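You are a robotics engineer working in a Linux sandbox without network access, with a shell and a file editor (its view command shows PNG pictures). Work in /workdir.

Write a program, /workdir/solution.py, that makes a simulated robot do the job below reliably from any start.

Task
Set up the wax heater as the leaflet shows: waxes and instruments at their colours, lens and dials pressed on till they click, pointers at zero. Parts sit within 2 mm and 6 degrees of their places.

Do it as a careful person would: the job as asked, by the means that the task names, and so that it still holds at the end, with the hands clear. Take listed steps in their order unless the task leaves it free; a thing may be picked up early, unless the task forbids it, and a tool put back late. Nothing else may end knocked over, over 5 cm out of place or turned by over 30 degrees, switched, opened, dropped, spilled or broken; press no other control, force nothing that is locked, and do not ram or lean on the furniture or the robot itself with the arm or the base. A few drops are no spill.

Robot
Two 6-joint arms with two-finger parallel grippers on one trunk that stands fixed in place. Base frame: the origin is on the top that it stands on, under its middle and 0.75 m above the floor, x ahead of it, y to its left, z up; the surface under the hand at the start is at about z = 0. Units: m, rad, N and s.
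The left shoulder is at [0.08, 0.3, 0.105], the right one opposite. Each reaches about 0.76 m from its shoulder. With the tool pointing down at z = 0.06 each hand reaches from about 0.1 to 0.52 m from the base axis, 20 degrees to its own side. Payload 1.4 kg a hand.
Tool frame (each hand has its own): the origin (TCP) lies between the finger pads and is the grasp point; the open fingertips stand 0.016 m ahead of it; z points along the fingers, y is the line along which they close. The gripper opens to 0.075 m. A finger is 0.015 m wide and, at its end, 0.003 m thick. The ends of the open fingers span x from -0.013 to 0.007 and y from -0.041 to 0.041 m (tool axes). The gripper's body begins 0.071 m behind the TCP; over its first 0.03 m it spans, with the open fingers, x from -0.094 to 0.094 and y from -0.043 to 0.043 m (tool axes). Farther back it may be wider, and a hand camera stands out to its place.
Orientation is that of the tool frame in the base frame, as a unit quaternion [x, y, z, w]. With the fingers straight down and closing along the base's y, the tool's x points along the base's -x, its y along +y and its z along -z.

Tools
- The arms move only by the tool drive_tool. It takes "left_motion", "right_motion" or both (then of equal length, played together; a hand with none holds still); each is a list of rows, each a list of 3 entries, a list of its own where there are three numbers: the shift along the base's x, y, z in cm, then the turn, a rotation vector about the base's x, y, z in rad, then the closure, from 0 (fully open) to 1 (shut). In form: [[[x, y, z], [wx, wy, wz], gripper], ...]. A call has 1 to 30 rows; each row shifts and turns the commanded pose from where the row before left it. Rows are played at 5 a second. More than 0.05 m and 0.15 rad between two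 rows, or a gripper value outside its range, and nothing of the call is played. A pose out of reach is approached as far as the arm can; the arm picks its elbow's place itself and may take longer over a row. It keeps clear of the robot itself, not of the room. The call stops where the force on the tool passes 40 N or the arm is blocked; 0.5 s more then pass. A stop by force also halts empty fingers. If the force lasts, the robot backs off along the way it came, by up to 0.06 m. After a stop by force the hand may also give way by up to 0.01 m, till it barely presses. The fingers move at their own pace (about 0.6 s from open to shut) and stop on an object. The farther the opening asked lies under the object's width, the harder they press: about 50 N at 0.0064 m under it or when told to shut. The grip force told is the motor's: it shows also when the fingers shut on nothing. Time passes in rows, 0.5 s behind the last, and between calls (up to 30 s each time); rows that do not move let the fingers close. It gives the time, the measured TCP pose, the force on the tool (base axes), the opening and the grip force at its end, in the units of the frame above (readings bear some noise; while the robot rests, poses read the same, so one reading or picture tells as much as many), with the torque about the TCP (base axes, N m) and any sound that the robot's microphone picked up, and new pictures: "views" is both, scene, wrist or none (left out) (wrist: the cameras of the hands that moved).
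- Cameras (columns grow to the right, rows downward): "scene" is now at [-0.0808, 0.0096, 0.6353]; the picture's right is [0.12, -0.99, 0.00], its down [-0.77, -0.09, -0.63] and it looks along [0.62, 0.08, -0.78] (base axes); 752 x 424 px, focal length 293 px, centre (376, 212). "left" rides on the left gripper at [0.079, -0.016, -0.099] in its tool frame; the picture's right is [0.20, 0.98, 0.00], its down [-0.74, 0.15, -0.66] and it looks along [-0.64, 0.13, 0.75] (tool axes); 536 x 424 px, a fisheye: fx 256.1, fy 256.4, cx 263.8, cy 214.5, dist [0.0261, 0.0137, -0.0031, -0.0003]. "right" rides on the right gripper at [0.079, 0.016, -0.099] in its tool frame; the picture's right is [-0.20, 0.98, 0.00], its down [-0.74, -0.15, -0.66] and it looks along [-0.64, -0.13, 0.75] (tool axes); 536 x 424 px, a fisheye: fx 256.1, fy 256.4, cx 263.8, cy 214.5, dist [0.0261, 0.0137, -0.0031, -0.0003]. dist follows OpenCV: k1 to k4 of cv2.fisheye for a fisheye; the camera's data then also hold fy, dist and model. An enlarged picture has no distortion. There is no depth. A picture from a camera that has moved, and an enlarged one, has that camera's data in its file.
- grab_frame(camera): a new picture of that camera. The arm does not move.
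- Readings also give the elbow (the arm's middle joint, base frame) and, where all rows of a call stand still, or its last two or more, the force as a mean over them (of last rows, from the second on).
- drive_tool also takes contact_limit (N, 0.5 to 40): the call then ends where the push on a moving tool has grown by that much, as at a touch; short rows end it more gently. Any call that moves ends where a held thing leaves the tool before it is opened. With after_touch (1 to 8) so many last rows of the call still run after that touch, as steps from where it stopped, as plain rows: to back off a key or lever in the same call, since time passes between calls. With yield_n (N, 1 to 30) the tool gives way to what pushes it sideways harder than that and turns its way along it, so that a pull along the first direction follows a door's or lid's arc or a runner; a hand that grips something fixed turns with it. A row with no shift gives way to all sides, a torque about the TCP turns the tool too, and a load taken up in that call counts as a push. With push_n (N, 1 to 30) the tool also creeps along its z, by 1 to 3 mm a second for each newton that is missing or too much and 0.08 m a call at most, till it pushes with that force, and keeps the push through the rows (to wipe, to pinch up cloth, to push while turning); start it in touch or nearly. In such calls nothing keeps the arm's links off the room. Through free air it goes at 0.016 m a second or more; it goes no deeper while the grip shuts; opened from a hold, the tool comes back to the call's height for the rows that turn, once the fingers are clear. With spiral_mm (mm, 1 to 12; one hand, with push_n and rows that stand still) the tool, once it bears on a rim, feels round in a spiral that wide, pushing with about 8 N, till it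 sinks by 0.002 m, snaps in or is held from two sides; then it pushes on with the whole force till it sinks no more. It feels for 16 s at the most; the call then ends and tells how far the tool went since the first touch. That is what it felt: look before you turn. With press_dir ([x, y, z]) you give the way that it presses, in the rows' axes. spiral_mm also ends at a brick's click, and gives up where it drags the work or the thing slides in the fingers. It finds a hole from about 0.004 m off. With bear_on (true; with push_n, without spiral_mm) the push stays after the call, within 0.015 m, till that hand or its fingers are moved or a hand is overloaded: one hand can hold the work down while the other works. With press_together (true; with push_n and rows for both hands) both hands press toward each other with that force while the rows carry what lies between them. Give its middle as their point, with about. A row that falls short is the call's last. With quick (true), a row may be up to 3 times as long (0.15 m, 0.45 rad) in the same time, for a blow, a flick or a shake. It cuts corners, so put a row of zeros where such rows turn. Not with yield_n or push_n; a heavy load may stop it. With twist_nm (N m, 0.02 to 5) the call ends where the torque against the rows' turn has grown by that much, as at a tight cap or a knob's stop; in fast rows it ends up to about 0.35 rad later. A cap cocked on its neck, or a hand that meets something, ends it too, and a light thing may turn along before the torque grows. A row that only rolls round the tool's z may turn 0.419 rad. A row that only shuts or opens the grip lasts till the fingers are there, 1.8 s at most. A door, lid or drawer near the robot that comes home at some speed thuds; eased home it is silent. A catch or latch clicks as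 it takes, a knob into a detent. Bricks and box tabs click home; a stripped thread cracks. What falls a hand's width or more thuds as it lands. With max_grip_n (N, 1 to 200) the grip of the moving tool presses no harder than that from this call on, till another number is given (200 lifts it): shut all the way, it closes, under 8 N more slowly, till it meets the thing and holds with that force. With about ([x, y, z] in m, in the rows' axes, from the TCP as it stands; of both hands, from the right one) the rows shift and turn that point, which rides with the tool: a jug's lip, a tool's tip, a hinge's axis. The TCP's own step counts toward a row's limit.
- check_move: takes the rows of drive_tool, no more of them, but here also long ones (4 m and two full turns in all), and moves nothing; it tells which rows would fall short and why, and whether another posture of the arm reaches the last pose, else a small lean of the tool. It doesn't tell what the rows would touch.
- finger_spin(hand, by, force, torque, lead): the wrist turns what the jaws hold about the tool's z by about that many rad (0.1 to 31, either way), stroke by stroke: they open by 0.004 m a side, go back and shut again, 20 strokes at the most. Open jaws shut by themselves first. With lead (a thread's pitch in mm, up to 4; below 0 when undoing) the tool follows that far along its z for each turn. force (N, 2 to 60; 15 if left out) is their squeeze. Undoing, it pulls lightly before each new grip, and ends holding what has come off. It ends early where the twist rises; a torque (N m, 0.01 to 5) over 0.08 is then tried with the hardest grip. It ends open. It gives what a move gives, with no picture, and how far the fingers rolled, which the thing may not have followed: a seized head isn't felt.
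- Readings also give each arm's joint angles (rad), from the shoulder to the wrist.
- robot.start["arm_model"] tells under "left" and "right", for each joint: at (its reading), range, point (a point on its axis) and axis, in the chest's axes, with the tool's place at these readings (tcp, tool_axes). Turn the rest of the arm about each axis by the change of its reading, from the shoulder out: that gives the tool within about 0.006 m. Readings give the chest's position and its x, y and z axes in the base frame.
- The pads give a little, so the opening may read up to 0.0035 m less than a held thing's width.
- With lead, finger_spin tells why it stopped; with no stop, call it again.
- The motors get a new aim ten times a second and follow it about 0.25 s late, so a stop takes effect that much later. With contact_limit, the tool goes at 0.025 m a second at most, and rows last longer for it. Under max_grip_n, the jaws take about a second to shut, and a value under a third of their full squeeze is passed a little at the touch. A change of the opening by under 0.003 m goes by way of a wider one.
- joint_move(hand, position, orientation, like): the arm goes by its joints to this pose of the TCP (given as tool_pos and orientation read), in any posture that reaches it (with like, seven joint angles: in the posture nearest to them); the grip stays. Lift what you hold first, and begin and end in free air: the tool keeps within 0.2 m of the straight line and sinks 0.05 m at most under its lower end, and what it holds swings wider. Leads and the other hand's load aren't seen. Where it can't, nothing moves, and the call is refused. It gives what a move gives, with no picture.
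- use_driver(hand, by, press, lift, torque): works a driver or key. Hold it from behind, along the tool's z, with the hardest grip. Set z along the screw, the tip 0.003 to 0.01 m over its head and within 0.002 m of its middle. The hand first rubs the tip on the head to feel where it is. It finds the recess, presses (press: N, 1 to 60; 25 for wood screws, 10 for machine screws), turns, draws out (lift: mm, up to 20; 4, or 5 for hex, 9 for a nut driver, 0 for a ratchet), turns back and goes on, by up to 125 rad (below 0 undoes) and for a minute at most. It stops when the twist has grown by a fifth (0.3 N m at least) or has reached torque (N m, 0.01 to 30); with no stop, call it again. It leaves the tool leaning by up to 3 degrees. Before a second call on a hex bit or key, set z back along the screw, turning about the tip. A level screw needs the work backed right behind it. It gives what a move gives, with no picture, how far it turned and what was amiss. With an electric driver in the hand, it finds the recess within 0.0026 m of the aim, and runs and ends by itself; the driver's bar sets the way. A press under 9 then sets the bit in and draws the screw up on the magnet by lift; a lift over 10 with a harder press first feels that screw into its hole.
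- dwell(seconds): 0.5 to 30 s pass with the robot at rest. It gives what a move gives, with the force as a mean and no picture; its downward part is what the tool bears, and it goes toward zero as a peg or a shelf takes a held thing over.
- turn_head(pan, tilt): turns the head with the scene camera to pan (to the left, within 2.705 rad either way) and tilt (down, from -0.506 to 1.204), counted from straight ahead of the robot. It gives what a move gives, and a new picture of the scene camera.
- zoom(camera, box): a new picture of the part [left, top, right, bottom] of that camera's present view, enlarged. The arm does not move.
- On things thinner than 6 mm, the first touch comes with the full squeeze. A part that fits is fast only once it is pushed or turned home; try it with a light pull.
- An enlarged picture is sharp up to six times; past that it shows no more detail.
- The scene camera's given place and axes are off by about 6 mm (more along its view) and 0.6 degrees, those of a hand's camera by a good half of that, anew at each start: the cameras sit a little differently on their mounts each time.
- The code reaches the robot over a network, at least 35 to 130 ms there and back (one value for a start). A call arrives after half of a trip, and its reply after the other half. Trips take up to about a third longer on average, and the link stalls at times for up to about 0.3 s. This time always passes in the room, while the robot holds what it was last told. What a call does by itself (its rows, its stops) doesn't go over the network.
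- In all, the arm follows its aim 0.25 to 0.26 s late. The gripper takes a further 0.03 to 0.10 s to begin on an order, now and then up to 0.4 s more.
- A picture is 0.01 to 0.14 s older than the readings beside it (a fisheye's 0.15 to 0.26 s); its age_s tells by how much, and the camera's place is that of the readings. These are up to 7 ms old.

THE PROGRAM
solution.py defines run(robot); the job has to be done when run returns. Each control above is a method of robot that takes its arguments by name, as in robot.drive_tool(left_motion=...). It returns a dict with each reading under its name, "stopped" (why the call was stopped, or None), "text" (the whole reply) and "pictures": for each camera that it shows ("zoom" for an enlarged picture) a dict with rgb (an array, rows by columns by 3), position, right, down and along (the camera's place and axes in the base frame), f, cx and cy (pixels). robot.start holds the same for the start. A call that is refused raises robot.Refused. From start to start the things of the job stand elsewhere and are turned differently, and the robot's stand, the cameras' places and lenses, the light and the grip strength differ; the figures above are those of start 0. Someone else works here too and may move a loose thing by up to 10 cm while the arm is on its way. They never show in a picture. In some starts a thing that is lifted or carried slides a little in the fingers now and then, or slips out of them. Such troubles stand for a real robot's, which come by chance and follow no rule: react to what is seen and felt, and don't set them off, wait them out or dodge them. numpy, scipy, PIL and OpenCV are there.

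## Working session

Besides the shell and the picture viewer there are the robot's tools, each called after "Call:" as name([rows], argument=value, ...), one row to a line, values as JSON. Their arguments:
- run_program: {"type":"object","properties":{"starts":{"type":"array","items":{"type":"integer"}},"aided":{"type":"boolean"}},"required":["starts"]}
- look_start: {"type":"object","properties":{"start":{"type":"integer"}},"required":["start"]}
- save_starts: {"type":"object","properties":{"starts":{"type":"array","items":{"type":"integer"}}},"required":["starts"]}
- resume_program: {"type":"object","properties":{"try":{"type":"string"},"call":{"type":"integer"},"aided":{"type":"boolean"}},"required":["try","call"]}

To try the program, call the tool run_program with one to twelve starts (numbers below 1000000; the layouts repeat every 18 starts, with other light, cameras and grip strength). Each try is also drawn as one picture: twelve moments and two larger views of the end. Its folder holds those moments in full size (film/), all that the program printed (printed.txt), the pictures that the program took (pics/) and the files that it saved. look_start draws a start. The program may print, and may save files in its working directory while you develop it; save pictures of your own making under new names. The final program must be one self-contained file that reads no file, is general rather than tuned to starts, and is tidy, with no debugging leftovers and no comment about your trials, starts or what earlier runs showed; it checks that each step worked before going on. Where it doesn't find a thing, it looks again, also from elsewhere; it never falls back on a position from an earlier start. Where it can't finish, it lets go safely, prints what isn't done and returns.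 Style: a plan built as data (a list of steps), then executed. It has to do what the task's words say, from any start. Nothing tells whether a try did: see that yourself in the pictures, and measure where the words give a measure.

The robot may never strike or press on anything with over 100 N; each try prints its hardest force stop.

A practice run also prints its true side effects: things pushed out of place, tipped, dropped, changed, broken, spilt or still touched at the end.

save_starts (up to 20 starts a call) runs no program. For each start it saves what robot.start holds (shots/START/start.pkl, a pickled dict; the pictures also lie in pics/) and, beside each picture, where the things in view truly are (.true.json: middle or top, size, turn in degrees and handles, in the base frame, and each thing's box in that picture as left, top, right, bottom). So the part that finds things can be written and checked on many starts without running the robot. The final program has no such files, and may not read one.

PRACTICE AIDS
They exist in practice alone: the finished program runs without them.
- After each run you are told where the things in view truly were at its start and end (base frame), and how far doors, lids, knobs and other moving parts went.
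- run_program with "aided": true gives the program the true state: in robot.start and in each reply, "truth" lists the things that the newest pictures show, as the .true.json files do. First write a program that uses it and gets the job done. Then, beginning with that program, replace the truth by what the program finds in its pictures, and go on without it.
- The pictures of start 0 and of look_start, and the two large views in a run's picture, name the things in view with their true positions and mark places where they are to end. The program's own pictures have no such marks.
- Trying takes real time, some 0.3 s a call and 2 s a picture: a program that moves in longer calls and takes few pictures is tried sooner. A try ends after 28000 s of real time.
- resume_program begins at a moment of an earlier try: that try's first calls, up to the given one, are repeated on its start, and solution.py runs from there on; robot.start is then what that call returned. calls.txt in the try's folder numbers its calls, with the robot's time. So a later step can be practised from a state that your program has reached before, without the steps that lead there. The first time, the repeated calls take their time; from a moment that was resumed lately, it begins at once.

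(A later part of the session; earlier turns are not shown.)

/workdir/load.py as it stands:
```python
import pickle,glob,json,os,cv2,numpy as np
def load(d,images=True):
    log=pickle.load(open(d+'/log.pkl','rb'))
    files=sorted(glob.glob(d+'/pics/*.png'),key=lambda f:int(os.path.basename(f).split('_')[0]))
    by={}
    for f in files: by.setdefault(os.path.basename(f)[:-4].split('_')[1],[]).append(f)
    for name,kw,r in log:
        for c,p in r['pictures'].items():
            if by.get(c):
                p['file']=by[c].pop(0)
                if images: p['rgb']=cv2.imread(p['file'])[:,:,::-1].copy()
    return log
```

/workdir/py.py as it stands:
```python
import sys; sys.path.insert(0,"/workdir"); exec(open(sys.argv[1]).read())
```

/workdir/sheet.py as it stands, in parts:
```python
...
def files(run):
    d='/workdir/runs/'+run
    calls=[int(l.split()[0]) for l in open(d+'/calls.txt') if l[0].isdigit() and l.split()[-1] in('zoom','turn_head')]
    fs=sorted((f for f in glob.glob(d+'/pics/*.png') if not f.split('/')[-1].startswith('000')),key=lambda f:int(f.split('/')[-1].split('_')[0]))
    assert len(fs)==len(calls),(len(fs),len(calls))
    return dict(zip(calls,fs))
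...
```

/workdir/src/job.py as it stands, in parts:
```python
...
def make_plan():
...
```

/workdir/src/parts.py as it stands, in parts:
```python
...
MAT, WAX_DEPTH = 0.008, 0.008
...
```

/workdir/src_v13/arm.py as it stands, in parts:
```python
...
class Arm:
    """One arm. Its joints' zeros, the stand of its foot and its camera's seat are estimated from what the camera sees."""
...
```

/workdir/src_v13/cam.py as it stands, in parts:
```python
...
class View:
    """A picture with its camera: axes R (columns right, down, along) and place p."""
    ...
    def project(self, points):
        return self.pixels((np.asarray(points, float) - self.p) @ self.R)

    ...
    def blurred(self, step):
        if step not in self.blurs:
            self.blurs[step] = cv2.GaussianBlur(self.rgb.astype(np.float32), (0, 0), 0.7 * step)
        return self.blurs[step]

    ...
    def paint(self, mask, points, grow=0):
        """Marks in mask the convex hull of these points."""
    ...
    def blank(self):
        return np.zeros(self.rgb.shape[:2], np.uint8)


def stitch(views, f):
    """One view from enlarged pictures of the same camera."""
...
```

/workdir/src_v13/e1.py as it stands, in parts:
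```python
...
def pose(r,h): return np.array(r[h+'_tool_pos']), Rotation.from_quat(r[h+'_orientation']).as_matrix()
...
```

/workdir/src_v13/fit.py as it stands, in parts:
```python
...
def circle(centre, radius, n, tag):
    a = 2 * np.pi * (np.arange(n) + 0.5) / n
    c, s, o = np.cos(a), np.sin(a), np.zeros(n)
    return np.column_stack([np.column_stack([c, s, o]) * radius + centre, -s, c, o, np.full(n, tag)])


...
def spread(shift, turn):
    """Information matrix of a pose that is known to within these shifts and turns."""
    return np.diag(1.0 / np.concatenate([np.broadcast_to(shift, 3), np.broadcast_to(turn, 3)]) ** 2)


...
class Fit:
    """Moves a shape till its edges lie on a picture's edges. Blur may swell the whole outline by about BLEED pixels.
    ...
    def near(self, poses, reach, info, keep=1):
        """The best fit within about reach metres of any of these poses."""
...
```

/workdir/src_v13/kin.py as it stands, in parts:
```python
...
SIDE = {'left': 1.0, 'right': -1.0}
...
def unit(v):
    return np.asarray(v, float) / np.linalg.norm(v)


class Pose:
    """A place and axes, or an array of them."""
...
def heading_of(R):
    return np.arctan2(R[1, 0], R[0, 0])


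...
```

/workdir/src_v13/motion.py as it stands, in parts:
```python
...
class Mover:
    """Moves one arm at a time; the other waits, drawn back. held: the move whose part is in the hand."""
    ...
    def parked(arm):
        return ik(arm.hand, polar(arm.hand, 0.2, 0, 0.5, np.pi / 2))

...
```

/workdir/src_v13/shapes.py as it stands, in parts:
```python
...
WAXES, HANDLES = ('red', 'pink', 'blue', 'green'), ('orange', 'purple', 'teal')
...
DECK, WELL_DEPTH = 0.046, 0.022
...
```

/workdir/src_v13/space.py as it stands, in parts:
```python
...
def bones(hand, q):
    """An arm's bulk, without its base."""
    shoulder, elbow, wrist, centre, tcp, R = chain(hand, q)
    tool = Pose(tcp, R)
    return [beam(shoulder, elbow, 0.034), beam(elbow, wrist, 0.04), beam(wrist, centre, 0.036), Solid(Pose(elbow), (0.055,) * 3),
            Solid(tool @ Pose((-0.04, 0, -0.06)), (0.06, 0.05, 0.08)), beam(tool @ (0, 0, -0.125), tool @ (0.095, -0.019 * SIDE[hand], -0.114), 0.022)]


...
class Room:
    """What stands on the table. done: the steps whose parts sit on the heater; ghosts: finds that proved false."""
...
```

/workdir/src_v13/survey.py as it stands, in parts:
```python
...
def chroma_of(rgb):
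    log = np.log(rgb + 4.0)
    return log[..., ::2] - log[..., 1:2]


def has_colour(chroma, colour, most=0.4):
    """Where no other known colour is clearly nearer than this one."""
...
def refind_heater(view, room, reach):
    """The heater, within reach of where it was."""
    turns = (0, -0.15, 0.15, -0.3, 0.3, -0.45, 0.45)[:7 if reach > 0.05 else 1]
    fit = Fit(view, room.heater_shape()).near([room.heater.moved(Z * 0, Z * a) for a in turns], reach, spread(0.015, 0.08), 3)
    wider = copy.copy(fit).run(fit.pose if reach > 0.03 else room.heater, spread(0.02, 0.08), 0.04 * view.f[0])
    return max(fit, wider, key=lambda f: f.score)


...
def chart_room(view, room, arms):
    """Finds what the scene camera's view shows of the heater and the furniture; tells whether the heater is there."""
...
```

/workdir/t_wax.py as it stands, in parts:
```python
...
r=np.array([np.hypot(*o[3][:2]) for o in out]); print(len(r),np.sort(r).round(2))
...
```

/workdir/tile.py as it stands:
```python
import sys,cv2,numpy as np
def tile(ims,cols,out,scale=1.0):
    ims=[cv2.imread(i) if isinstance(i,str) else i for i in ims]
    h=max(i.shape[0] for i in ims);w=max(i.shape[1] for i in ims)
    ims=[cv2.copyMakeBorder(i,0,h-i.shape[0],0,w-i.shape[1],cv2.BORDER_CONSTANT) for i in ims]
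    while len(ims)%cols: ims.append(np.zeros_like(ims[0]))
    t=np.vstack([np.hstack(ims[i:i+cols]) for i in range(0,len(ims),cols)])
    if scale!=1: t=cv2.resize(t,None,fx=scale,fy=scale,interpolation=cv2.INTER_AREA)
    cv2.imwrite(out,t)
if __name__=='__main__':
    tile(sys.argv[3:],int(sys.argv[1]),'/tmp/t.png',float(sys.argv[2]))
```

```bash
cd /workdir; cat t_cen.py; cat lib.py; cat replay.py; sed -n 1985,2012p solution.py; grep -n "def see_heater" -A28 solution.py; sed -n 2118,2136p solution.py; head -5 runs/038_start167/calls.txt; wc -l runs/038_start167/calls.txt runs/038_start177/calls.txt; ls runs/038_start167/pics | wc -l
```

```text
import glob,re,sys,numpy as np
for d in sorted(glob.glob('runs/%s_*'%sys.argv[1])):
    s=''
    for l in open(d+'/out.txt'):
        m=re.search(r'  wax [\d.]+ [\d.]+ \[(.*)\]',l)
        if m: s+='%.1f '%np.hypot(*map(float,m[1].split()[:2]))
        elif 'UPSET' in l: s+='* '
        elif 'CENTRED' in l: s+='| '
        elif 'STEP' in l and not s.endswith('| '): s+='| '
        elif 'TROUBLE' in l: s+='T(%s) '%l.split('TROUBLE')[1].strip()
    print(d[5:],s)
import sys,os
sys.path.insert(0,'/workdir')
from load import load
from tile import tile
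for f in 'kin cam fit turned shapes parts survey space arm plan motion sight job'.split():
    if os.path.exists(f'/workdir/src/{f}.py'): exec(compile(open(f'/workdir/src/{f}.py').read(),f'/workdir/src/{f}.py','exec'))
np.set_printoptions(precision=4,suppress=True,linewidth=170)
def draw(fit,pose=None,scale=1,im=None,col=(0,255,0),rad=6):
    if im is None: im=cv2.resize(fit.view.rgb[:,:,::-1],None,fx=scale,fy=scale,interpolation=cv2.INTER_CUBIC).copy()
    P,u,n,t=fit.lay(pose or fit.pose,2000)
    for a in u: cv2.circle(im,tuple(np.round(((a+.5)*scale-.5)*8).astype(int)),rad,col,-1,cv2.LINE_AA,3)
    return im
def pano(d):
    log=load(d if '/' in str(d) else f'/workdir/runs/008_start{d}')
    return stitch([View(r['pictures']['zoom']) for a,k,r in log if a=='zoom' and k['camera']=='scene'][:6],900),log
def say(*a): pass
def keep(*a): pass
def kept(d):
    import pickle
    def un(x):
        if isinstance(x,tuple): return Pose(x[1],x[2]) if len(x)==3 and isinstance(x[0],str) and x[0]=='Pose' else tuple(un(y) for y in x)
        return x
    return [un(k) for k in pickle.load(open(d+'/kept.pkl','rb'))]
def undump(f):
    import pickle
    class U(pickle.Unpickler):
        def find_class(s,mod,name): return globals()[name] if mod=='sol' else super().find_class(mod,name)
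        def persistent_load(s,pid): return list(STOCK)[pid[1]] if pid[0]=='kind' else None
    v,*a=U(open(f,'rb')).load()
    v.rgb=cv2.imread(v.rgb)[:,:,::-1].copy() if isinstance(v.rgb,str) else cv2.imdecode(v.rgb,1)
    return (v,*a)
# replay.py RUN [last]: replays the run's own program on its log; dumps the arguments of find_loose / locate
import sys,os,pickle,types,copy,cv2,numpy as np
from load import load
run=sys.argv[1]; last=int(sys.argv[2]) if len(sys.argv)>2 else 10**6
d='/workdir/runs/'+run; out='/workdir/dump/'+run; os.makedirs(out,exist_ok=True); os.chdir(out)
log=load(d,False)
def full(r):
    r=dict(r); r['pictures']={c:dict(p,rgb=cv2.imread(p['file'])[:,:,::-1].copy()) for c,p in r['pictures'].items()}; return r
class Robot:
    class Refused(Exception): pass
    n=0; start=full(log[0][2])
    def __getattr__(s,name):
        def call(**kw):
            Robot.n+=1
            if Robot.n>min(last,len(log)-1): sys.exit()
            a,k,r=log[Robot.n]
            if a!=name: print('diverged',Robot.n,a,name); sys.exit()
            return full(r)
        return call
m=types.ModuleType('sol'); sys.modules['sol']=m
exec(compile(open(d+'/solution.py').read(),'sol','exec'),m.__dict__)
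class P(pickle.Pickler):
    def persistent_id(s,o):
        if isinstance(o,m.Kind): return ('kind',list(m.STOCK).index(o))
        if isinstance(o,(m.Move,m.Arm)): return ('none',0)
def dump(tag,view,*a):
    v=copy.copy(view); v.blurs={}; v.rgb=cv2.imencode('.png',v.rgb)[1] if v.rgb.shape[1]>1000 else list(log[Robot.n][2]['pictures'].values())[0]['file']
    P(open('%04d_%s.pkl'%(Robot.n,tag),'wb')).dump((v,*a))
fl=m.find_loose
def find_loose(view,room,*a):
    r=copy.copy(room); r.loose=list(room.loose); dump('loose',view,room,*a); return fl(view,room,*a)
m.find_loose=find_loose
sm=m.Watcher.see_mats; seen=set()
def see_mats(s,view,point,screens):
    if Robot.n not in seen: seen.add(Robot.n); dump('locate',view,s.room,sys._getframe(1).f_locals['part'])
    return sm(s,view,point,screens)
m.Watcher.see_mats=see_mats
m.run(Robot())
        room, casts = self.room, []
        arm.forget()
        deck, known = room.heater @ (Z * DECK), np.eye(6) / 0.05 ** 2
        tools, costs = viewpoints(arm, deck, room, 150)
        gains = [J.T @ spread(0.001, 0.004) @ J / (1 + 0.3 * (cost - costs[0])) ** 2
                 for q, cost in zip(arm.solve(tools), costs) for J in [jacobian(arm.hand, q, deck)]]
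        for _ in range(5):
            i = np.argmax([np.linalg.slogdet(known + gain)[1] for gain in gains]) if arm.sightings else 0
            gain, gains[i] = gains[i], 0 * gains[i]
            try:
                self.travel(arm, arm.solve(tools[i]))
                heater, view = self.see_heater(arm, deck, 0.02 if arm.sightings else 0.06, True)
            except Trouble:
                tools, gains = tools[1:], gains[1:]
                continue
            known += gain
            casts.append(table_cast(view, deck[:2], (0.2, 0.2), [heater_body(heater)] + room.mats + room.leaflet + BASES))
            arm.cast = np.median(casts, 0)

    def see_mats(self, view, point, screens):
        """Sets the edges of the mats near point right by this view."""
        for mat in self.room.mats:
            fit = Fit(view, MatShape(mat.pose.inv @ point, 0.06), screens)
            fit.run(mat.pose, spread((0.008, 0.008, 1e-4), (1e-3, 1e-3, 0.005)), 0.014 * fit.scale(point))
            if fit.score > 0.6 + 14 * np.linalg.norm(fit.pose.p - mat.pose.p):
                mat.pose = flat(fit.pose)

    def locate(self, arm, part, least=0.5):
1963:    def see_heater(self, arm, point, reach=0.01, is_datum=False):
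1964-        """The heater's pose as this arm's camera finds it, with the picture."""
1965-        room = self.room
1966-        view = arm.picture(point, 0.13 if is_datum else 0.1)
1967-        for solid in self.held.part.kind.solids(view.tool @ self.held.hold) if self.held else ():
1968-            view.paint(view.mask, solid.corners(), 3)
1969-        fit = refind_heater(view, room, reach)
1970-        if fit.score < 0.65:
1971-            wide = refind_heater(view, room, 0.11)
1972-            fit = wide if wide.score > fit.score + 0.1 else fit
1973-        is_unmoved = np.linalg.norm(fit.pose.minus(room.heater) * [1, 1, 1, 0.15, 0.15, 0.15]) < 0.008
1974-        if fit.score < (0.4 if is_unmoved else 0.65 if is_datum else 0.75) or fit.pose.up[2] < 0.98:
1975-            self.overlook()
1976-            raise Trouble('the heater is not where it was')
1977-        if is_datum:
1978-            return arm.learn(fit, room.heater, spread(0.0002, 0.001), True), view
1979-        heater = arm.learn(fit, flat(fit.pose), spread((1, 1, 0.0003), (0.002, 0.002, 1)))
1980-        room.heater = flat(heater)
1981-        return heater, view
1982-
1983-    def calibrate(self, arm):
1984-        """Looks at the heater from the stations that tell most of how the arm truly stands."""
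1985-        room, casts = self.room, []
1986-        arm.forget()
1987-        deck, known = room.heater @ (Z * DECK), np.eye(6) / 0.05 ** 2
1988-        tools, costs = viewpoints(arm, deck, room, 150)
1989-        gains = [J.T @ spread(0.001, 0.004) @ J / (1 + 0.3 * (cost - costs[0])) ** 2
1990-                 for q, cost in zip(arm.solve(tools), costs) for J in [jacobian(arm.hand, q, deck)]]
1991-        for _ in range(5):

    def __init__(self, name, kind, seat, entry, drop=0.0, click=False):
        self.name, self.kind, self.seat, self.entry, self.drop, self.click = name, kind, Pose(seat), entry, drop, click


def make_plan():
    floor = DECK - WELL_DEPTH
    wells = list(zip(WAXES, WELL_X, PLUGS))
    return ([Step(f'pot in the {c} well', POT, (x, WELL_Y, floor), WELL_DEPTH) for c, x, _ in wells]
            + [Step(f'{c} wax in its pot', plug, (x, WELL_Y, floor + 0.004), 0.034, drop=0.018) for c, x, plug in wells]
            + [Step(f'lid on the {c} wax', LID, (x, WELL_Y, floor + 0.032), 0.006) for c, x, _ in wells]
            + [Step('lens on the lamp', LENS, STUB, 0.006, click=True)]
            + [Step(f'{side} dial at zero', DIAL, shaft, 0.009, click=True) for side, shaft in zip(('left', 'right'), SHAFTS)]
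            + [Step('stand in its frame', STAND, (0, FRAME_Y, DECK), 0.005)]
            + [Step(f'{k.colour} instrument in its ring', k, (x, FRAME_Y, DECK + 0.006), 0.024) for k, x in zip(INSTRUMENTS, RING_X)])


NUDGES = np.array([(0, 0, 0), (1.3, 0, 0), (-1.3, 0, 0), (0, 1.3, 0), (0, -1.3, 0), (2.6, 0, 0), (-2.6, 0, 0)]) / 1000
MOST_CARRIES, MOST_STROKES = 14, 10
1 3.4 s drive_tool
2 5.0 s drive_tool
3 5.0 s zoom
4 5.2 s zoom
5 6.8 s drive_tool
  648 runs/038_start167/calls.txt
  641 runs/038_start177/calls.txt
 1289 total
408
```

```bash
cd /workdir; cat runs/038_start167/pics/100_*.json 2>/dev/null | head -40; ls -t /tmp/*.py /tmp/*.txt 2>/dev/null | head; sed -n 158,230p solution.py; sed -n 1260,1277p solution.py; sed -n 1360,1392p solution.py; sed -n 540,550p solution.py; sed -n 590,620p solution.py
```

```text
/tmp/e.py
/tmp/a.txt
/tmp/b.txt
/tmp/t.py
/tmp/p.py
/tmp/drag.txt
/tmp/r62.txt
/tmp/r65.txt
/tmp/r40.txt
/tmp/r35.txt
class View:
    """A picture with its camera: axes R (columns right, down, along) and place p."""

    def __init__(self, pic):
        self.rgb = np.ascontiguousarray(pic['rgb'][:, :, :3])
        self.p = np.array(pic['position'], float)
        u, _, vt = np.linalg.svd(np.array([pic['right'], pic['down'], pic['along']], float).T)
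        self.R = u @ vt
        self.f = np.array([pic['f'], pic.get('fy') or pic['f']], float)
        self.c = np.array([pic['cx'], pic['cy']], float) - 0.5
        self.dist = np.array(pic['dist'], float) if pic.get('model') == 'fisheye' else None
        self.blurs, self.mask, self.cast = {}, None, np.zeros(2)

    def bend(self, theta):
        t2 = theta * theta
        k = self.dist
        return theta * (1 + t2 * (k[0] + t2 * (k[1] + t2 * (k[2] + t2 * k[3]))))

    def pixels(self, local):
        """Pixels of points given in the camera's own axes."""
        if self.dist is None:
            return local[..., :2] / np.maximum(local[..., 2:], 1e-4) * self.f + self.c
        r = np.hypot(local[..., 0], local[..., 1]) + 1e-12
        scale = self.bend(np.arctan2(r, local[..., 2])) / r
        return local[..., :2] * scale[..., None] * self.f + self.c

    def project(self, points):
        return self.pixels((np.asarray(points, float) - self.p) @ self.R)

    def rays(self, px):
        xy = (np.asarray(px, float) - self.c) / self.f
        if self.dist is None:
            local = np.concatenate([xy, np.ones_like(xy[..., :1])], -1)
        else:
            r = np.linalg.norm(xy, axis=-1, keepdims=True) + 1e-12
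            theta = r.copy()
            for _ in range(6):
                theta = theta * r / self.bend(theta)
            local = np.concatenate([xy / r * np.sin(theta), np.cos(theta)], -1)
        return local / np.linalg.norm(local, axis=-1, keepdims=True) @ self.R.T

    def on_level(self, px, z):
        d = self.rays(px)
        return self.p + d * ((z - self.p[2]) / np.minimum(d[..., 2:], -1e-3))

    def blurred(self, step):
        if step not in self.blurs:
            self.blurs[step] = cv2.GaussianBlur(self.rgb.astype(np.float32), (0, 0), 0.7 * step)
        return self.blurs[step]

    def shows(self, points, px):
        """Whether these points, at these pixels, lie in the picture and outside its mask."""
        h, w = self.rgb.shape[:2]
        ok = (px[..., 0] > 3) & (px[..., 0] < w - 4) & (px[..., 1] > 3) & (px[..., 1] < h - 4)
        ok &= (points - self.p) @ self.R[:, 2] > 0.01
        if self.mask is not None:
            ok[ok] = self.mask[px[ok][:, 1].astype(int), px[ok][:, 0].astype(int)] == 0
        return ok

    def paint(self, mask, points, grow=0):
        """Marks in mask the convex hull of these points."""
        points = points[(points - self.p) @ self.R[:, 2] > 0.02]
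        if len(points) > 2:
            hull = cv2.convexHull(np.clip(self.project(points), -2e4, 2e4).round().astype(np.int32))
            cv2.fillConvexPoly(mask, hull, 1)
            cv2.polylines(mask, [hull], True, 1, 2 * int(grow) + 1)
        return mask

    def blank(self):
        return np.zeros(self.rgb.shape[:2], np.uint8)


def stitch(views, f):
        return 'fall short' not in self.link.call('check_move', **{self.hand + '_motion': rows})['text']

    def picture(self, point, radius):
        """A view of the hand's camera at its true place, enlarged around a ball, with the fingers masked."""
        view = self.link.zoom(self.hand, self.lens, (self.tool() @ self.mount).inv @ point, radius)
        view.read = Pose(view.p, view.R) @ self.given_mount.inv
        self.place(view)
        view.mask, view.cast = view.blank(), self.cast
        for finger in Fingers(self.reading('grip_width')).both:
            view.paint(view.mask, view.tool @ finger.rings.reshape(-1, 3), 2 + 0.006 * view.f[0])
        return view

    def place(self, view):
        view.tool = self.tool(view.read)
        eye = view.tool @ self.mount
        view.p, view.R = eye.p, eye.R

    def find_fingers(self):
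        return None

    def zoom(self, camera, whole, local, radius):
        """An enlarged view around a ball given in the camera's own axes."""
        half = np.tan(np.arcsin(min(0.85, radius / np.linalg.norm(local))))
        across = unit(np.cross(Y, local))
        ring = unit(local) + half * np.array([across, -across, np.cross(unit(local), across), np.cross(across, unit(local))])
        px = whole.pixels(ring) + 0.5
        size = whole.rgb.shape[1::-1]
        low, high = np.clip(px.min(0), 0, np.subtract(size, 20)), np.clip(px.max(0), 20, size)
        box = [float(v) for v in (*low, *np.maximum(high, low + 20))]
        return View(self.call('zoom', camera=camera, box=box)['pictures']['zoom'])


# ---------------------------------------------------------------- planning
RISE, GAP, RELAY_COST = 0.05, 0.005, 5.0
LEANS = np.radians(np.arange(-170, 181, 10))
ACROSS_HEIGHT = rot(X * np.pi / 2)
WIDE_SPAN, PADS = 0.062, Pose(Z * 0.009)
SKEWS = [PADS.moved(Z * 0, rot(Y * b) @ X * a) @ PADS.inv for a in (0.25, 0.5, 0.75) for b in np.arange(16) * np.pi / 8]
# Holds: the point (x, z) of the part between the pads, how far behind the fingertips it lies and the width held, in mm; a cost.
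# None: as deep as the table lets the fingertips go when the part lies on it.
HOLDS = {'pot': ((0, 34, 5, 36, 1.5), (0, 31.5, 5, 36, 0.5), (0, 31, 7, 36, 0.3), (0, 24, 8, 36, 0)),
         'plug': ((0, 23, 4.5, 27, 0.3), (0, 22, 4, 27, 0.3), (0, 21, 5, 27, 0.3), (0, 14, 7, 27, 0)),
         'lid': ((0, 16, 4.5, 14, 0), (0, 17.5, 4.5, 14, 0.5), (0, 19, 4.5, 14, 1.5), (0, 6.5, 4, 39, 4)),
         'lens': ((0, 6.5, 4, 16, 0), (0, 7.5, 4, 16, 1), (0, 8.5, 4, 16, 2.5), (0, 7.5, 2.5, 16, 3)),
         'dial': ((0, 8, 5, 25, 0), (0, 10, 5, 25, 0.6), (0, 12, 5, 25, 2)),
         'stand': ((0, 18, 8, 22, 0), (0, 23, 6, 22, 0.6), (18, 18, 8, 22, 0.6), (-18, 18, 8, 22, 0.6), (40, 16, 8, 22, 2), (-40, 16, 8, 22, 2),
                   (42, 23, 6, 22, 3), (-42, 23, 6, 22, 3), (18, 14, 7, 28, 0.6), (-18, 14, 7, 28, 0.6), (40, 14, 7, 30, 1), (-40, 14, 7, 30, 1)),
         'instrument': ((0, 44, 10, 9, 0.3), (0, 52, 10, 9, 0), (0, 62, 10, 9, 0.3), (0, 50, None, 9, 3), (0, 14, None, 9, 5), (0, 66, None, 9, 4))}
# A round part that lies along a wall is taken by its two ends: how far past its axis the fingertips go, in mm.
END_HOLDS = {'pot': 0, 'plug': 2, 'lens': 3.5, 'dial': 3}



class WaxTop:
    """The flat top of a wax in its pot, where it is lighter than the chamfer round it."""
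    tones = [[2.5, 2.5, 2.5, 1.5, 1]]

    @staticmethod
    def edges(eye):
        return circle(Z * 0, 0.012, 90, 0)




class HeaterShape:
    """The marks on the heater's deck, but for what the solids on it hide. Its axes: x toward the green well, y toward the stand."""
    CREAM = (215, 208, 185)
    BARS = ((205, 80, 72), (232, 142, 160), (65, 110, 180), (72, 140, 78))

    def __init__(self, solids=()):
        rim = [((-0.098, -0.072), (0.098, -0.072)), ((0.11, -0.06), (0.11, 0.06)),
               ((0.098, 0.072), (-0.098, 0.072)), ((-0.11, 0.06), (-0.11, -0.06))]
        self.solids = solids
        self.tones = [PLAIN_TONE, step_tone((90, 88, 80), self.CREAM), [3, 3, 4, 0, 1]]
        self.tones += [step_tone(bar, self.CREAM) for bar in self.BARS] + [hue_tone(CHROMA[c]) for c in WAXES]
        self.flat = np.vstack([rectangle(-0.10385, 0.10385, -0.0239, 0.0278, DECK, 0.004, 0)]
                              + [rectangle(x - 0.00075, x + 0.00075, -0.0389, -0.0329, DECK, 0.002, 1) for x in (-0.07, 0.07)]
                              + [segment((*a, DECK), (*b, DECK), 0.005, 2) for a, b in rim]
                              + [rectangle(x - 0.014, x + 0.014, -0.031, -0.026, DECK, 0.002, 3 + i) for i, x in enumerate(WELL_X)])
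        self.lips = np.vstack([circle((x, WELL_Y, DECK - 0.0019), 0.0186, 32, 7 + i) for i, x in enumerate(WELL_X)])

    def edges(self, eye):
        sight = eye - self.lips[:, :3]
        in_view = self.lips[:, 4] * sight[:, 0] - self.lips[:, 3] * sight[:, 1] < 0.7 * sight[:, 2]
        rows = np.vstack([self.flat, self.lips[in_view]])
        for solid in self.solids:
            rows = rows[~solid.hides(rows[:, :3], eye, 0.0015)]
        return rows


# ---------------------------------------------------------------- the parts
MAT, WAX_DEPTH = 0.008, 0.008
```

```bash
cd /workdir; cat /tmp/e.py | head -60; sed -n 946,953p solution.py; sed -n 1129,1147p solution.py
cat > t_wax3.py <<'EOF'
from lib import *
import json,sheet,sys
run=sys.argv[2]
F=sheet.files(run)
def pic(f):
    d=json.load(open(f[:-3]+'json')); d['rgb']=cv2.imread(f)[:,:,::-1].copy(); return d
print(' '.join('%d:%s'%(c,f.split('/')[-1][:-4].split('_',1)[1][:12]) for c,f in list(F.items())[:12]))
d=json.load(open(list(F.values())[30][:-3]+'json')); print(d)
print(len(F))
EOF
python3 py.py t_wax3.py 038_start167
```

```text
import re
def sub(f,a,b):
    p='/workdir/src/'+f+'.py'; s=open(p).read(); assert s.count(a)==1,(f,a,s.count(a)); open(p,'w').write(s.replace(a,b))
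sub('survey',"""    return float(has_colour(chroma, kind.colour, 0.6).mean())
""","""    like = has_colour(chroma, kind.colour, 0.6)
    if kind in INSTRUMENTS:  # seen from above, a standing handle mirrors the table, which thins its colour
        like |= has_colour(TABLE_CHROMA + 2.5 * (chroma - TABLE_CHROMA), kind.colour)
    return float(like.mean())
""")
sub('job',"""        if kind in INSTRUMENTS and move.goal.up[2] > 0.5:
            return self.lose(middle)
""","")
sub('job',"""        cost = efforts(move.arm, tools, move.width, self.room.solids(), slack, 0.0015)
""","""        cost = efforts(move.arm, tools, move.width, self.room.solids(), slack, 0.0015)
        if np.isinf(cost.min()):
            cost = efforts(move.arm, tools, move.width, self.room.solids(), slack, 0.0015, 0.8 * RISE)
""")
sub('plan',"""def efforts(arm, tools, width, solids, slack=0.0, give=0.0):
    \"\"\"How awkward it is to come down on each of these tool poses and leave again.
""","""def efforts(arm, tools, width, solids, slack=0.0, give=0.0, rise=RISE):
    \"\"\"How awkward it is to come down on each of these tool poses from that rise and leave again.
""")
sub('plan',"for h in (slack, slack + RISE)))","for h in (slack, slack + rise)))")
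sub('plan',"(0.02, 0.001), (RISE, 0.006))","(0.02, 0.001), (rise, 0.006))")
sub('plan',"for h in (0, 0.025, RISE)]","for h in (0, 0.025, rise)]")
sub('plan',"""        first[arms.index(failed.arm)] += 3 * ((grips.tools.R * failed.hold.R.T).sum((-1, -2)) > 2.8)
""","""        is_same_lean = grips.tools.R[..., 2, :] @ failed.grasp.R[2] > 0.996
        first[arms.index(failed.arm)] += 3 * ((grips.tools.R * failed.hold.R.T).sum((-1, -2)) > 2.8) + 2 * is_same_lean * (failed.tries > 0)
""")
def refind_heater(view, room, reach):
    """The heater, within reach of where it was."""
    turns = (0, -0.15, 0.15, -0.3, 0.3, -0.45, 0.45)[:7 if reach > 0.05 else 1]
    fit = Fit(view, room.heater_shape()).near([room.heater.moved(Z * 0, Z * a) for a in turns], reach, spread(0.015, 0.08), 3)
    wider = copy.copy(fit).run(fit.pose if reach > 0.03 else room.heater, spread(0.02, 0.08), 0.04 * view.f[0])
    return max(fit, wider, key=lambda f: f.score)


    def level(self, point):
        """The height of what lies under a point."""
        under = [s for s in self.mats + BASE_PLATES + [heater_body(self.heater)] if s.distance(point * [1, 1, 0] + Z * 0.001) < 0]
        return max([s.pose.p[2] + s.half[2] for s in under], default=0.0)

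    def fitted(self, heater, without=None):
        """The solids of the parts that sit on a heater at that pose."""
        return [s for step in self.done if step is not without for s in step.kind.solids(heater @ step.seat)]

    def is_under_lid(self, step):
        return step.kind is not LID and any(lid.kind is LID and np.allclose(step.seat.p[:2], lid.seat.p[:2]) for lid in self.done)

    def on_show(self):
        """The steps done whose parts lie open to knocks: a wax is safe in its pot, and a pot under its lid."""
        return [step for step in self.done if step.kind not in PLUGS and not self.is_under_lid(step)]

    def heater_shape(self):
        return HeaterShape(self.fitted(Pose(Z * 0)))

3:zoom 4:zoom 6:zoom 7:zoom 8:scene 9:zoom 10:zoom 11:zoom 12:zoom 13:zoom 14:zoom 16:zoom
{'position': [-0.0942, 0.0, 0.6199], 'right': [0.0001, -1.0, 0.0], 'down': [-0.8912, -0.0001, -0.4537], 'along': [0.4537, 0.0, -0.8912], 'f': 899.6, 'cx': 377.8, 'cy': 425.3, 'age_s': 0.105}
201
```

```bash
cd /workdir; cat > t_wax3.py <<'EOF'
from lib import *
import json,sheet,sys,pickle,time
run=sys.argv[2]
F=sheet.files(run)
def pic(f):
    d=json.load(open(f[:-3]+'json')); d['rgb']=cv2.imread(f)[:,:,::-1].copy(); return d
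def V(c): return View(pic(F[c]))
plan=make_plan()
class L: pass
def mkarm(hand):
    l=L(); l.last=pickle.load(open('/workdir/shots/15/start.pkl','rb')); return Arm(l,hand)
arms=[mkarm(h) for h in SIDE]
room=Room(); bn=[b for a in arms for b in bones(a.hand,Mover.parked(a))]
chart_room(stitch([V(c) for c in range(9,15)],900),room,bn)
print('heater',room.heater.p,np.degrees(heading_of(room.heater.R)),flush=True)
room.done=plan[:4]; H=room.heater
for c in F:
    if not int(sys.argv[3])<=c<=int(sys.argv[4]): continue
    v=V(c)
    if v.p[2]>0.5 or v.f[0]>800: continue
    if np.linalg.norm((v.p-H.p)[:2])>0.3: continue
    px=v.project(H@(Z*DECK))
    if not (0<px[0]<536 and 0<px[1]<536): continue
    v.mask=v.blank()
    fit=refind_heater(v,room,0.03)
    if fit.score<0.45: print(c,'heater score %.2f'%fit.score,flush=True); continue
    s=''
    for col,st in zip(WAXES,plan[4:8]):
        top=fit.pose@Pose(st.seat@(Z*st.kind.height))
        v.mask=1-v.paint(v.blank(),top@circle(Z*WAX_DEPTH,0.0148,32,0)[:,:3])
        try:
            px=v.project(top.p)
            if not (10<px[0]<526 and 10<px[1]<v.rgb.shape[0]-10): continue
            ch=chroma_of(v.blurred(2)[int(px[1]),int(px[0])][None])
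            if not has_colour(ch,col,0.6).all(): continue
            w=Fit(v,WaxTop).near([top],0.003,spread((0.003,0.003,0.0001),0.003),2)
        except Exception as e: continue
        if w.score>0.6 and w.seen>0.4:
            o=fit.pose.R.T@(w.pose.p-top.p)*1000; ray=unit(v.p-top.p)
            s+=' | %s (%.1f,%.1f)=%.1f sc%.2f seen%.2f slant%.0f'%(col,o[0],o[1],np.hypot(*o[:2]),w.score,w.seen,np.degrees(np.arccos(ray[2])))
    print(c,'h%.2f'%fit.score,s,flush=True)
EOF
(timeout 200 python3 py.py t_wax3.py 038_start167 100 400 > /tmp/w167.txt 2>&1 &) ; timeout 200 python3 py.py t_wax3.py 038_start177 100 420 > /tmp/w177.txt 2>&1; sleep 3; echo 167; grep -v "h0.[0-9][0-9] *$" /tmp/w167.txt; echo 177; grep -v "h0.[0-9][0-9] *$" /tmp/w177.txt
```

```text
167
heater [ 0.35   -0.1423  0.    ] -93.63758669756005
178 h0.75  | red (-1.2,-1.1)=1.6 sc0.89 seen1.00 slant21
180 h0.75  | red (-1.2,-1.1)=1.6 sc0.88 seen1.00 slant21
183 h0.80  | red (-1.2,-1.1)=1.6 sc0.97 seen0.61 slant36
190 h0.79  | red (1.5,0.9)=1.8 sc0.89 seen0.76 slant34
194 h0.52  | red (9.5,0.0)=9.5 sc0.98 seen0.41 slant42
203 h0.75  | red (-0.0,2.1)=2.1 sc0.97 seen0.64 slant39
232 h0.66  | red (0.4,0.8)=0.9 sc1.00 seen1.00 slant6
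234 h0.72  | red (0.4,0.8)=0.9 sc1.00 seen1.00 slant9
243 h0.71  | red (0.4,0.8)=0.9 sc1.00 seen1.00 slant7 | pink (-0.5,-1.5)=1.6 sc0.99 seen1.00 slant9
245 h0.72  | red (0.5,0.8)=0.9 sc1.00 seen1.00 slant7 | pink (-0.5,-1.5)=1.6 sc0.99 seen1.00 slant9
249 h0.90  | red (0.3,0.6)=0.7 sc1.00 seen0.57 slant44 | pink (-0.4,-1.5)=1.5 sc0.99 seen0.53 slant44
257 h0.66  | red (0.3,0.5)=0.6 sc1.00 seen0.59 slant41 | pink (-0.1,0.0)=0.1 sc0.99 seen0.60 slant41
289 h0.45  | red (0.0,0.5)=0.5 sc0.99 seen0.52 slant45 | pink (-0.7,1.0)=1.2 sc0.93 seen0.67 slant37
291 h0.58  | red (0.2,0.5)=0.6 sc0.98 seen0.50 slant49 | pink (-0.4,0.4)=0.6 sc0.98 seen0.59 slant42
305 h0.92  | red (0.4,0.8)=0.9 sc1.00 seen1.00 slant19 | pink (-0.0,0.1)=0.1 sc1.00 seen1.00 slant17 | blue (-0.9,1.3)=1.5 sc0.98 seen0.76 slant29
314 h0.90  | red (0.4,0.8)=0.9 sc1.00 seen1.00 slant20 | pink (-0.0,0.1)=0.1 sc1.00 seen1.00 slant16 | blue (-0.2,-0.6)=0.6 sc0.95 seen0.72 slant27
325 h0.87  | pink (0.0,0.2)=0.2 sc0.99 seen0.54 slant42 | blue (-0.3,-0.6)=0.7 sc0.96 seen0.61 slant35
327 h0.87  | pink (0.0,0.1)=0.1 sc0.97 seen0.52 slant46 | blue (-0.2,-0.8)=0.8 sc0.99 seen0.56 slant39
338 h0.89  | pink (0.0,0.1)=0.1 sc0.99 seen0.57 slant41 | blue (-0.3,-0.6)=0.7 sc0.97 seen0.61 slant34 | green (-0.2,0.2)=0.3 sc0.97 seen0.73 slant31
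340 h0.90  | pink (-0.0,0.1)=0.1 sc0.98 seen0.57 slant41 | blue (-0.3,-0.6)=0.7 sc0.97 seen0.61 slant34 | green (-0.2,0.1)=0.2 sc0.99 seen0.70 slant31
367 h0.49  | pink (0.1,0.2)=0.2 sc0.99 seen0.67 slant33 | blue (0.5,-0.2)=0.5 sc0.72 seen0.59 slant44
385 h0.47  | pink (-4.3,-0.2)=4.3 sc0.72 seen1.00 slant17 | blue (-3.8,-0.7)=3.8 sc1.00 seen0.73 slant15 | green (-1.7,0.6)=1.8 sc0.98 seen0.68 slant26
387 heater score 0.41
395 h0.52  | blue (-0.5,-0.4)=0.6 sc0.99 seen1.00 slant14 | green (3.0,1.1)=3.2 sc0.90 seen1.00 slant23
177
heater [0.3994 0.0672 0.    ] -83.35647840172507
105 heater score 0.44
108 heater score 0.24
118 heater score 0.40
136 heater score 0.35
138 heater score 0.34
148 heater score 0.37
221 h0.55  | red (-3.0,-0.3)=3.1 sc0.96 seen0.79 slant13
226 h0.56  | red (1.5,-0.9)=1.7 sc0.78 seen0.66 slant26
233 h0.56  | red (2.5,0.4)=2.5 sc0.87 seen0.61 slant26
244 h0.47  | red (0.1,0.7)=0.7 sc1.00 seen1.00 slant13
246 h0.49  | red (0.0,0.8)=0.8 sc0.99 seen1.00 slant16
257 heater score 0.38
259 h0.68  | red (0.1,0.7)=0.7 sc1.00 seen1.00 slant15 | pink (2.4,-0.6)=2.4 sc1.00 seen1.00 slant9
262 heater score 0.41
269 h0.72  | red (0.1,0.7)=0.7 sc1.00 seen1.00 slant12 | pink (0.5,1.2)=1.3 sc0.96 seen0.78 slant21
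272 h0.48  | red (-5.2,0.9)=5.3 sc0.99 seen0.58 slant13 | pink (-4.7,1.1)=4.8 sc0.98 seen0.49 slant27
280 h0.66  | red (0.5,0.6)=0.7 sc1.00 seen1.00 slant10 | pink (-0.1,-2.1)=2.1 sc0.96 seen0.69 slant25
283 h0.48  | red (-5.9,0.6)=5.9 sc1.00 seen0.57 slant12 | pink (-6.4,-2.1)=6.8 sc0.85 seen0.48 slant24
290 h0.74  | red (0.1,0.7)=0.7 sc1.00 seen1.00 slant11 | pink (-0.1,1.2)=1.3 sc0.96 seen0.74 slant20
293 h0.61  | red (0.5,0.8)=1.0 sc1.00 seen1.00 slant12 | pink (0.4,1.2)=1.3 sc0.92 seen0.70 slant26
300 h0.70  | red (0.5,0.6)=0.8 sc1.00 seen1.00 slant12 | pink (0.2,1.1)=1.1 sc0.93 seen0.69 slant26
310 h0.55  | red (4.1,-0.2)=4.1 sc0.90 seen0.52 slant38 | pink (1.3,0.4)=1.3 sc0.98 seen0.66 slant33
312 heater score 0.25
320 h0.92  | red (0.0,0.8)=0.8 sc0.99 seen0.56 slant37 | pink (-0.3,1.3)=1.3 sc0.99 seen0.74 slant32 | blue (0.1,-0.1)=0.1 sc0.99 seen0.60 slant35
322 h0.66  | pink (2.4,0.0)=2.4 sc0.95 seen0.63 slant33 | blue (-0.1,-1.0)=1.0 sc0.98 seen0.53 slant35
359 h0.60  | pink (-3.3,3.5)=4.8 sc0.62 seen1.00 slant37 | blue (-0.3,0.9)=0.9 sc0.79 seen0.70 slant33
361 h0.67  | pink (4.6,1.0)=4.7 sc0.80 seen0.49 slant44 | blue (1.6,0.4)=1.6 sc0.93 seen0.57 slant38
372 h0.68  | pink (-5.2,1.8)=5.5 sc0.99 seen0.64 slant36 | blue (-4.7,0.3)=4.7 sc0.92 seen0.57 slant32 | green (-5.7,-0.3)=5.7 sc0.99 seen0.47 slant36
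374 h0.71  | blue (-6.4,0.5)=6.4 sc0.92 seen0.52 slant32 | green (-6.9,0.1)=6.9 sc0.99 seen0.42 slant36
385 h0.61  | pink (0.4,1.3)=1.3 sc0.89 seen0.69 slant26 | blue (0.7,-0.4)=0.8 sc0.97 seen0.61 slant36 | green (-0.8,-0.7)=1.1 sc0.95 seen0.48 slant44
387 heater score 0.43
394 h0.61  | pink (1.3,1.7)=2.1 sc0.73 seen0.72 slant24 | blue (0.8,-0.2)=0.8 sc0.98 seen0.63 slant34 | green (-0.8,-0.7)=1.0 sc0.95 seen0.50 slant42
411 heater score 0.42
413 heater score 0.31
420 h0.93  | blue (0.1,-0.2)=0.2 sc0.98 seen0.56 slant39 | green (-1.3,-0.8)=1.6 sc0.98 seen0.47 slant45
```

```bash
cd /workdir; cat t_wax.py; cat src/resumed.py; cat load.py; head -c 900 $(ls shots/15/pics/*scene.true.json shots/15/*.true.json 2>/dev/null | head -1); echo; tail -5 runs/038_start167/calls.txt; tail -5 runs/038_start177/calls.txt
cat > /tmp/q.py <<'EOF'
import glob,pickle,os
from load import load
for d in sorted(glob.glob('/workdir/runs/0*'),reverse=True):
    if not os.path.exists(d+'/log.pkl'): continue
    try: log=load(d,False)
    except Exception as e: continue
    tr=[(i,a,r['truth']) for i,(a,k,r) in enumerate(log) if isinstance(r,dict) and r.get('truth')]
    if len(tr)>50 and any('lid' in str(t) for _,_,t in tr[-5:]):
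        print(d,len(log))
        for i,a,t in tr[-3:]:
            print(i,a,str(t)[:1500] if i==tr[-1][0] else [x.get('name') for x in (t if isinstance(t,list) else sum(t.values(),[]))])
        break
EOF
timeout 100 python3 py.py /tmp/q.py
```

```text
from lib import *
import glob,re,pickle
class Top:
    def __init__(s,pot,r=0.012):
        s.pot,s.rows,s.tones,s.slack=pot,circle(Z*0,r,90,0),[[2.5,2.5,2.5,1.5,1]],0.0001
    def edges(s,eye): return s.rows
class Rim:
    tones=[PLAIN_TONE]; slack=0.00005
    def __init__(s,rs): s.rows=np.vstack([circle(Z*z,r,90,0) for r,z in rs])
    def edges(s,eye): return s.rows
class Mouth:
    def __init__(s,pose): s.pose=pose
    def hides(s,P,eye):
        q=s.pose.inv@P; e=s.pose.inv@eye; at=q+(e-q)*(-q[:,2:]/(e-q)[:,2:]); return np.hypot(at[:,0],at[:,1])>0.0148
out=[];ims=[]
for d in sorted(glob.glob('runs/01[5679]_*')):
    log=load(d,False); K=kept(d)
    for l in open(d+'/out.txt'):
        m=re.match(r'\[(\d+)\]   seated (\w+) wax in its pot (\d+) ([\d.]+)',l)
        if not m or float(m[4])<0.6: continue
        n=int(m[1]); i=WAXES.index(m[2]); k=[k for k in K if k[1]=='fit' and k[0]<=n][-1]
        if any(log[j][0]=='drive_tool' for j in range(k[0],n)) or any(o[0]==d and o[2]==i for o in out): continue
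        pic=dict(list(log[n][2]['pictures'].values())[0]); pic['rgb']=cv2.imread(pic['file'])[:,:,::-1].copy()
        v=View(pic); v.p,v.R=k[5].p,k[5].R; H=k[4]
        seat=H@Pose((WELL_X[i],WELL_Y,DECK-WELL_DEPTH))
        info=spread((0.002,0.002,0.0001),0.003)
        rim=Fit(v,Rim([(0.018,0),(0.01645,0)])).near([seat@Pose(Z*0.038)],0.002,info)
        mouth=rim.pose
        top=Fit(v,Top(None),[Mouth(mouth)]).near([mouth@Pose(-Z*0.008)],0.003,info,2)
        off=(mouth.inv@top.pose).p*1000; po=(seat.inv@mouth).p*1000; view=np.degrees(np.arccos(unit(v.p-mouth.p)[2]))
        out.append((d,n,i,off,po,rim.score,top.score,view,unit(mouth.inv@v.p)))
        if np.hypot(*off[:2])>2.1 and len(ims)<6: ims.append(draw(top,None,1.2,draw(rim,None,1.2,rad=3),(0,255,255),3))
pickle.dump(out,open('/tmp/wax.pkl','wb')); tile(ims,3,"/tmp/t.png",1)
r=np.array([np.hypot(*o[3][:2]) for o in out]); print(len(r),np.sort(r).round(2))
print('pot',np.sort([np.hypot(*o[4][:2]) for o in out]).round(1)[::6])
print('scores',np.percentile([o[5] for o in out],(5,50)),np.percentile([o[6] for o in out],(5,50)))
for o in out:
    if '019' in o[0]: print(o[0][-2:],WAXES[o[2]],o[3].round(1),'%.2f %.2f %d'%o[5:8],end=' | ')

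# ---- development only: a short plan, begun in the middle of an earlier try
_full_plan, _run = make_plan, run
def make_plan():
    return _full_plan()[:1]
_choose = Job.choose
def choose(self, step, parts):
    return _choose(self, step, [min(parts, key=lambda p: np.linalg.norm(p.middle - self.room.heater.p))])
Job.choose = choose
def run(robot):
    robot.start['pictures'] = {c: robot.grab_frame(camera=c)['pictures'][c] for c in ('left', 'right')}
    _run(robot)
import pickle,glob,json,os,cv2,numpy as np
def load(d,images=True):
    log=pickle.load(open(d+'/log.pkl','rb'))
    files=sorted(glob.glob(d+'/pics/*.png'),key=lambda f:int(os.path.basename(f).split('_')[0]))
    by={}
    for f in files: by.setdefault(os.path.basename(f)[:-4].split('_')[1],[]).append(f)
    for name,kw,r in log:
        for c,p in r['pictures'].items():
            if by.get(c):
                p['file']=by[c].pop(0)
                if images: p['rgb']=cv2.imread(p['file'])[:,:,::-1].copy()
    return log
{"time_s": 0.0, "things": [{"name": "wax heater", "centre": [0.399, 0.067, 0.028], "size": [0.22, 0.144, 0.055], "yaw": -83.0, "tilt": 0, "foot_top_z": [0.0, 0.055], "box": [342, 150, 425, 200]}, {"name": "steel wax pot", "centre": [0.506, 0.376, 0.023], "size": [0.036, 0.036, 0.038], "yaw": -59.0, "tilt": 17, "foot_top_z": [-0.002, 0.048], "box": [285, 129, 297, 146]}, {"name": "red wax plug", "centre": [0.334, 0.5, 0.013], "size": [0.027, 0.027, 0.026], "yaw": -2.0, "tilt": 90, "foot_top_z": [-0.003, 0.029]}, {"name": "clear pot lid", "centre": [0.279, 0.553, 0.012], "size": [0.039, 0.039, 0.023], "yaw": -70.0, "tilt": 0, "foot_top_z": [0.0, 0.023]}, {"name": "steel wax pot", "centre": [0.268, 0.421, 0.027], "size": [0.036, 0.036, 0.038], "yaw": -37.0, "tilt": 0, "foot_top_z": [0.008, 0.046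], "box": [246, 187, 256, 204]}, {"name": "pink wax plug", "centre": [0.455, 0.277, 0.021], "size
644 1116.6 s zoom
645 1118.6 s drive_tool
646 1118.7 s zoom
647 1119.2 s zoom
648 1123.1 s drive_tool
637 1069.5 s zoom
638 1069.6 s zoom
639 1069.8 s zoom
640 1069.9 s zoom
641 1074.6 s drive_tool
/workdir/runs/037_start159 521
518 drive_tool ['wax heater', 'steel wax pot', 'red wax plug', 'clear pot lid', 'steel wax pot', 'pink wax plug', 'clear pot lid', 'steel wax pot', 'blue wax plug', 'clear pot lid', 'steel wax pot', 'green wax plug', 'clear pot lid', 'instrument stand', 'orange waxing instrument', 'purple waxing instrument']
519 drive_tool ['wax heater', 'steel wax pot', 'red wax plug', 'clear pot lid', 'steel wax pot', 'pink wax plug', 'clear pot lid', 'steel wax pot', 'blue wax plug', 'clear pot lid', 'steel wax pot', 'green wax plug', 'clear pot lid', 'instrument stand', 'orange waxing instrument', 'purple waxing instrument']
520 zoom [{'name': 'wax heater', 'centre': [0.399, 0.067, 0.028], 'size': [0.22, 0.144, 0.055], 'yaw': -83.0, 'tilt': 0, 'foot_top_z': [0.0, 0.055]}, {'name': 'steel wax pot', 'centre': [0.506, 0.376, 0.023], 'size': [0.036, 0.036, 0.038], 'yaw': -59.0, 'tilt': 17, 'foot_top_z': [-0.002, 0.048]}, {'name': 'red wax plug', 'centre': [0.334, 0.5, 0.013], 'size': [0.027, 0.027, 0.026], 'yaw': -2.0, 'tilt': 90, 'foot_top_z': [-0.003, 0.029]}, {'name': 'clear pot lid', 'centre': [0.279, 0.553, 0.012], 'size': [0.039, 0.039, 0.023], 'yaw': -70.0, 'tilt': 0, 'foot_top_z': [0.0, 0.023]}, {'name': 'steel wax pot', 'centre': [0.268, 0.421, 0.027], 'size': [0.036, 0.036, 0.038], 'yaw': -37.0, 'tilt': 0, 'foot_top_z': [0.008, 0.046]}, {'name': 'pink wax plug', 'centre': [0.455, 0.277, 0.021], 'size': [0.027, 0.027, 0.026], 'yaw': 42.0, 'tilt': 0, 'foot_top_z':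 [0.008, 0.034]}, {'name': 'clear pot lid', 'centre': [0.43, 0.46, 0.02], 'size': [0.039, 0.039, 0.023], 'yaw': 25.0, 'tilt': 0, 'foot_top_z': [0.008, 0.031]}, {'name': 'steel wax pot', 'centre': [0.144, 0.222, 0.019], 'size': [0.036, 0.036, 0.038], 'yaw': -79.0, 'tilt': 0, 'foot_top_z': [0.0, 0.038]}, {'name': 'blue wax plug', 'centre': [0.448, 0.226, 0.021], 'size': [0.027, 0.027, 0.026], 'yaw': 47.0, 'tilt': 0, 'foot_top_z': [0.008, 0.034]}, {'name': 'clear pot lid', 'centre': [0.185, 0.295, 0.012], 'size': [0.039, 0.039, 0.023], 'yaw': 90.0, 'tilt': 0, 'foot_top_z': [0.0, 0.023]}, {'name': 'steel wax pot', 'centre': [0.199, 0.391, 0.019],
```

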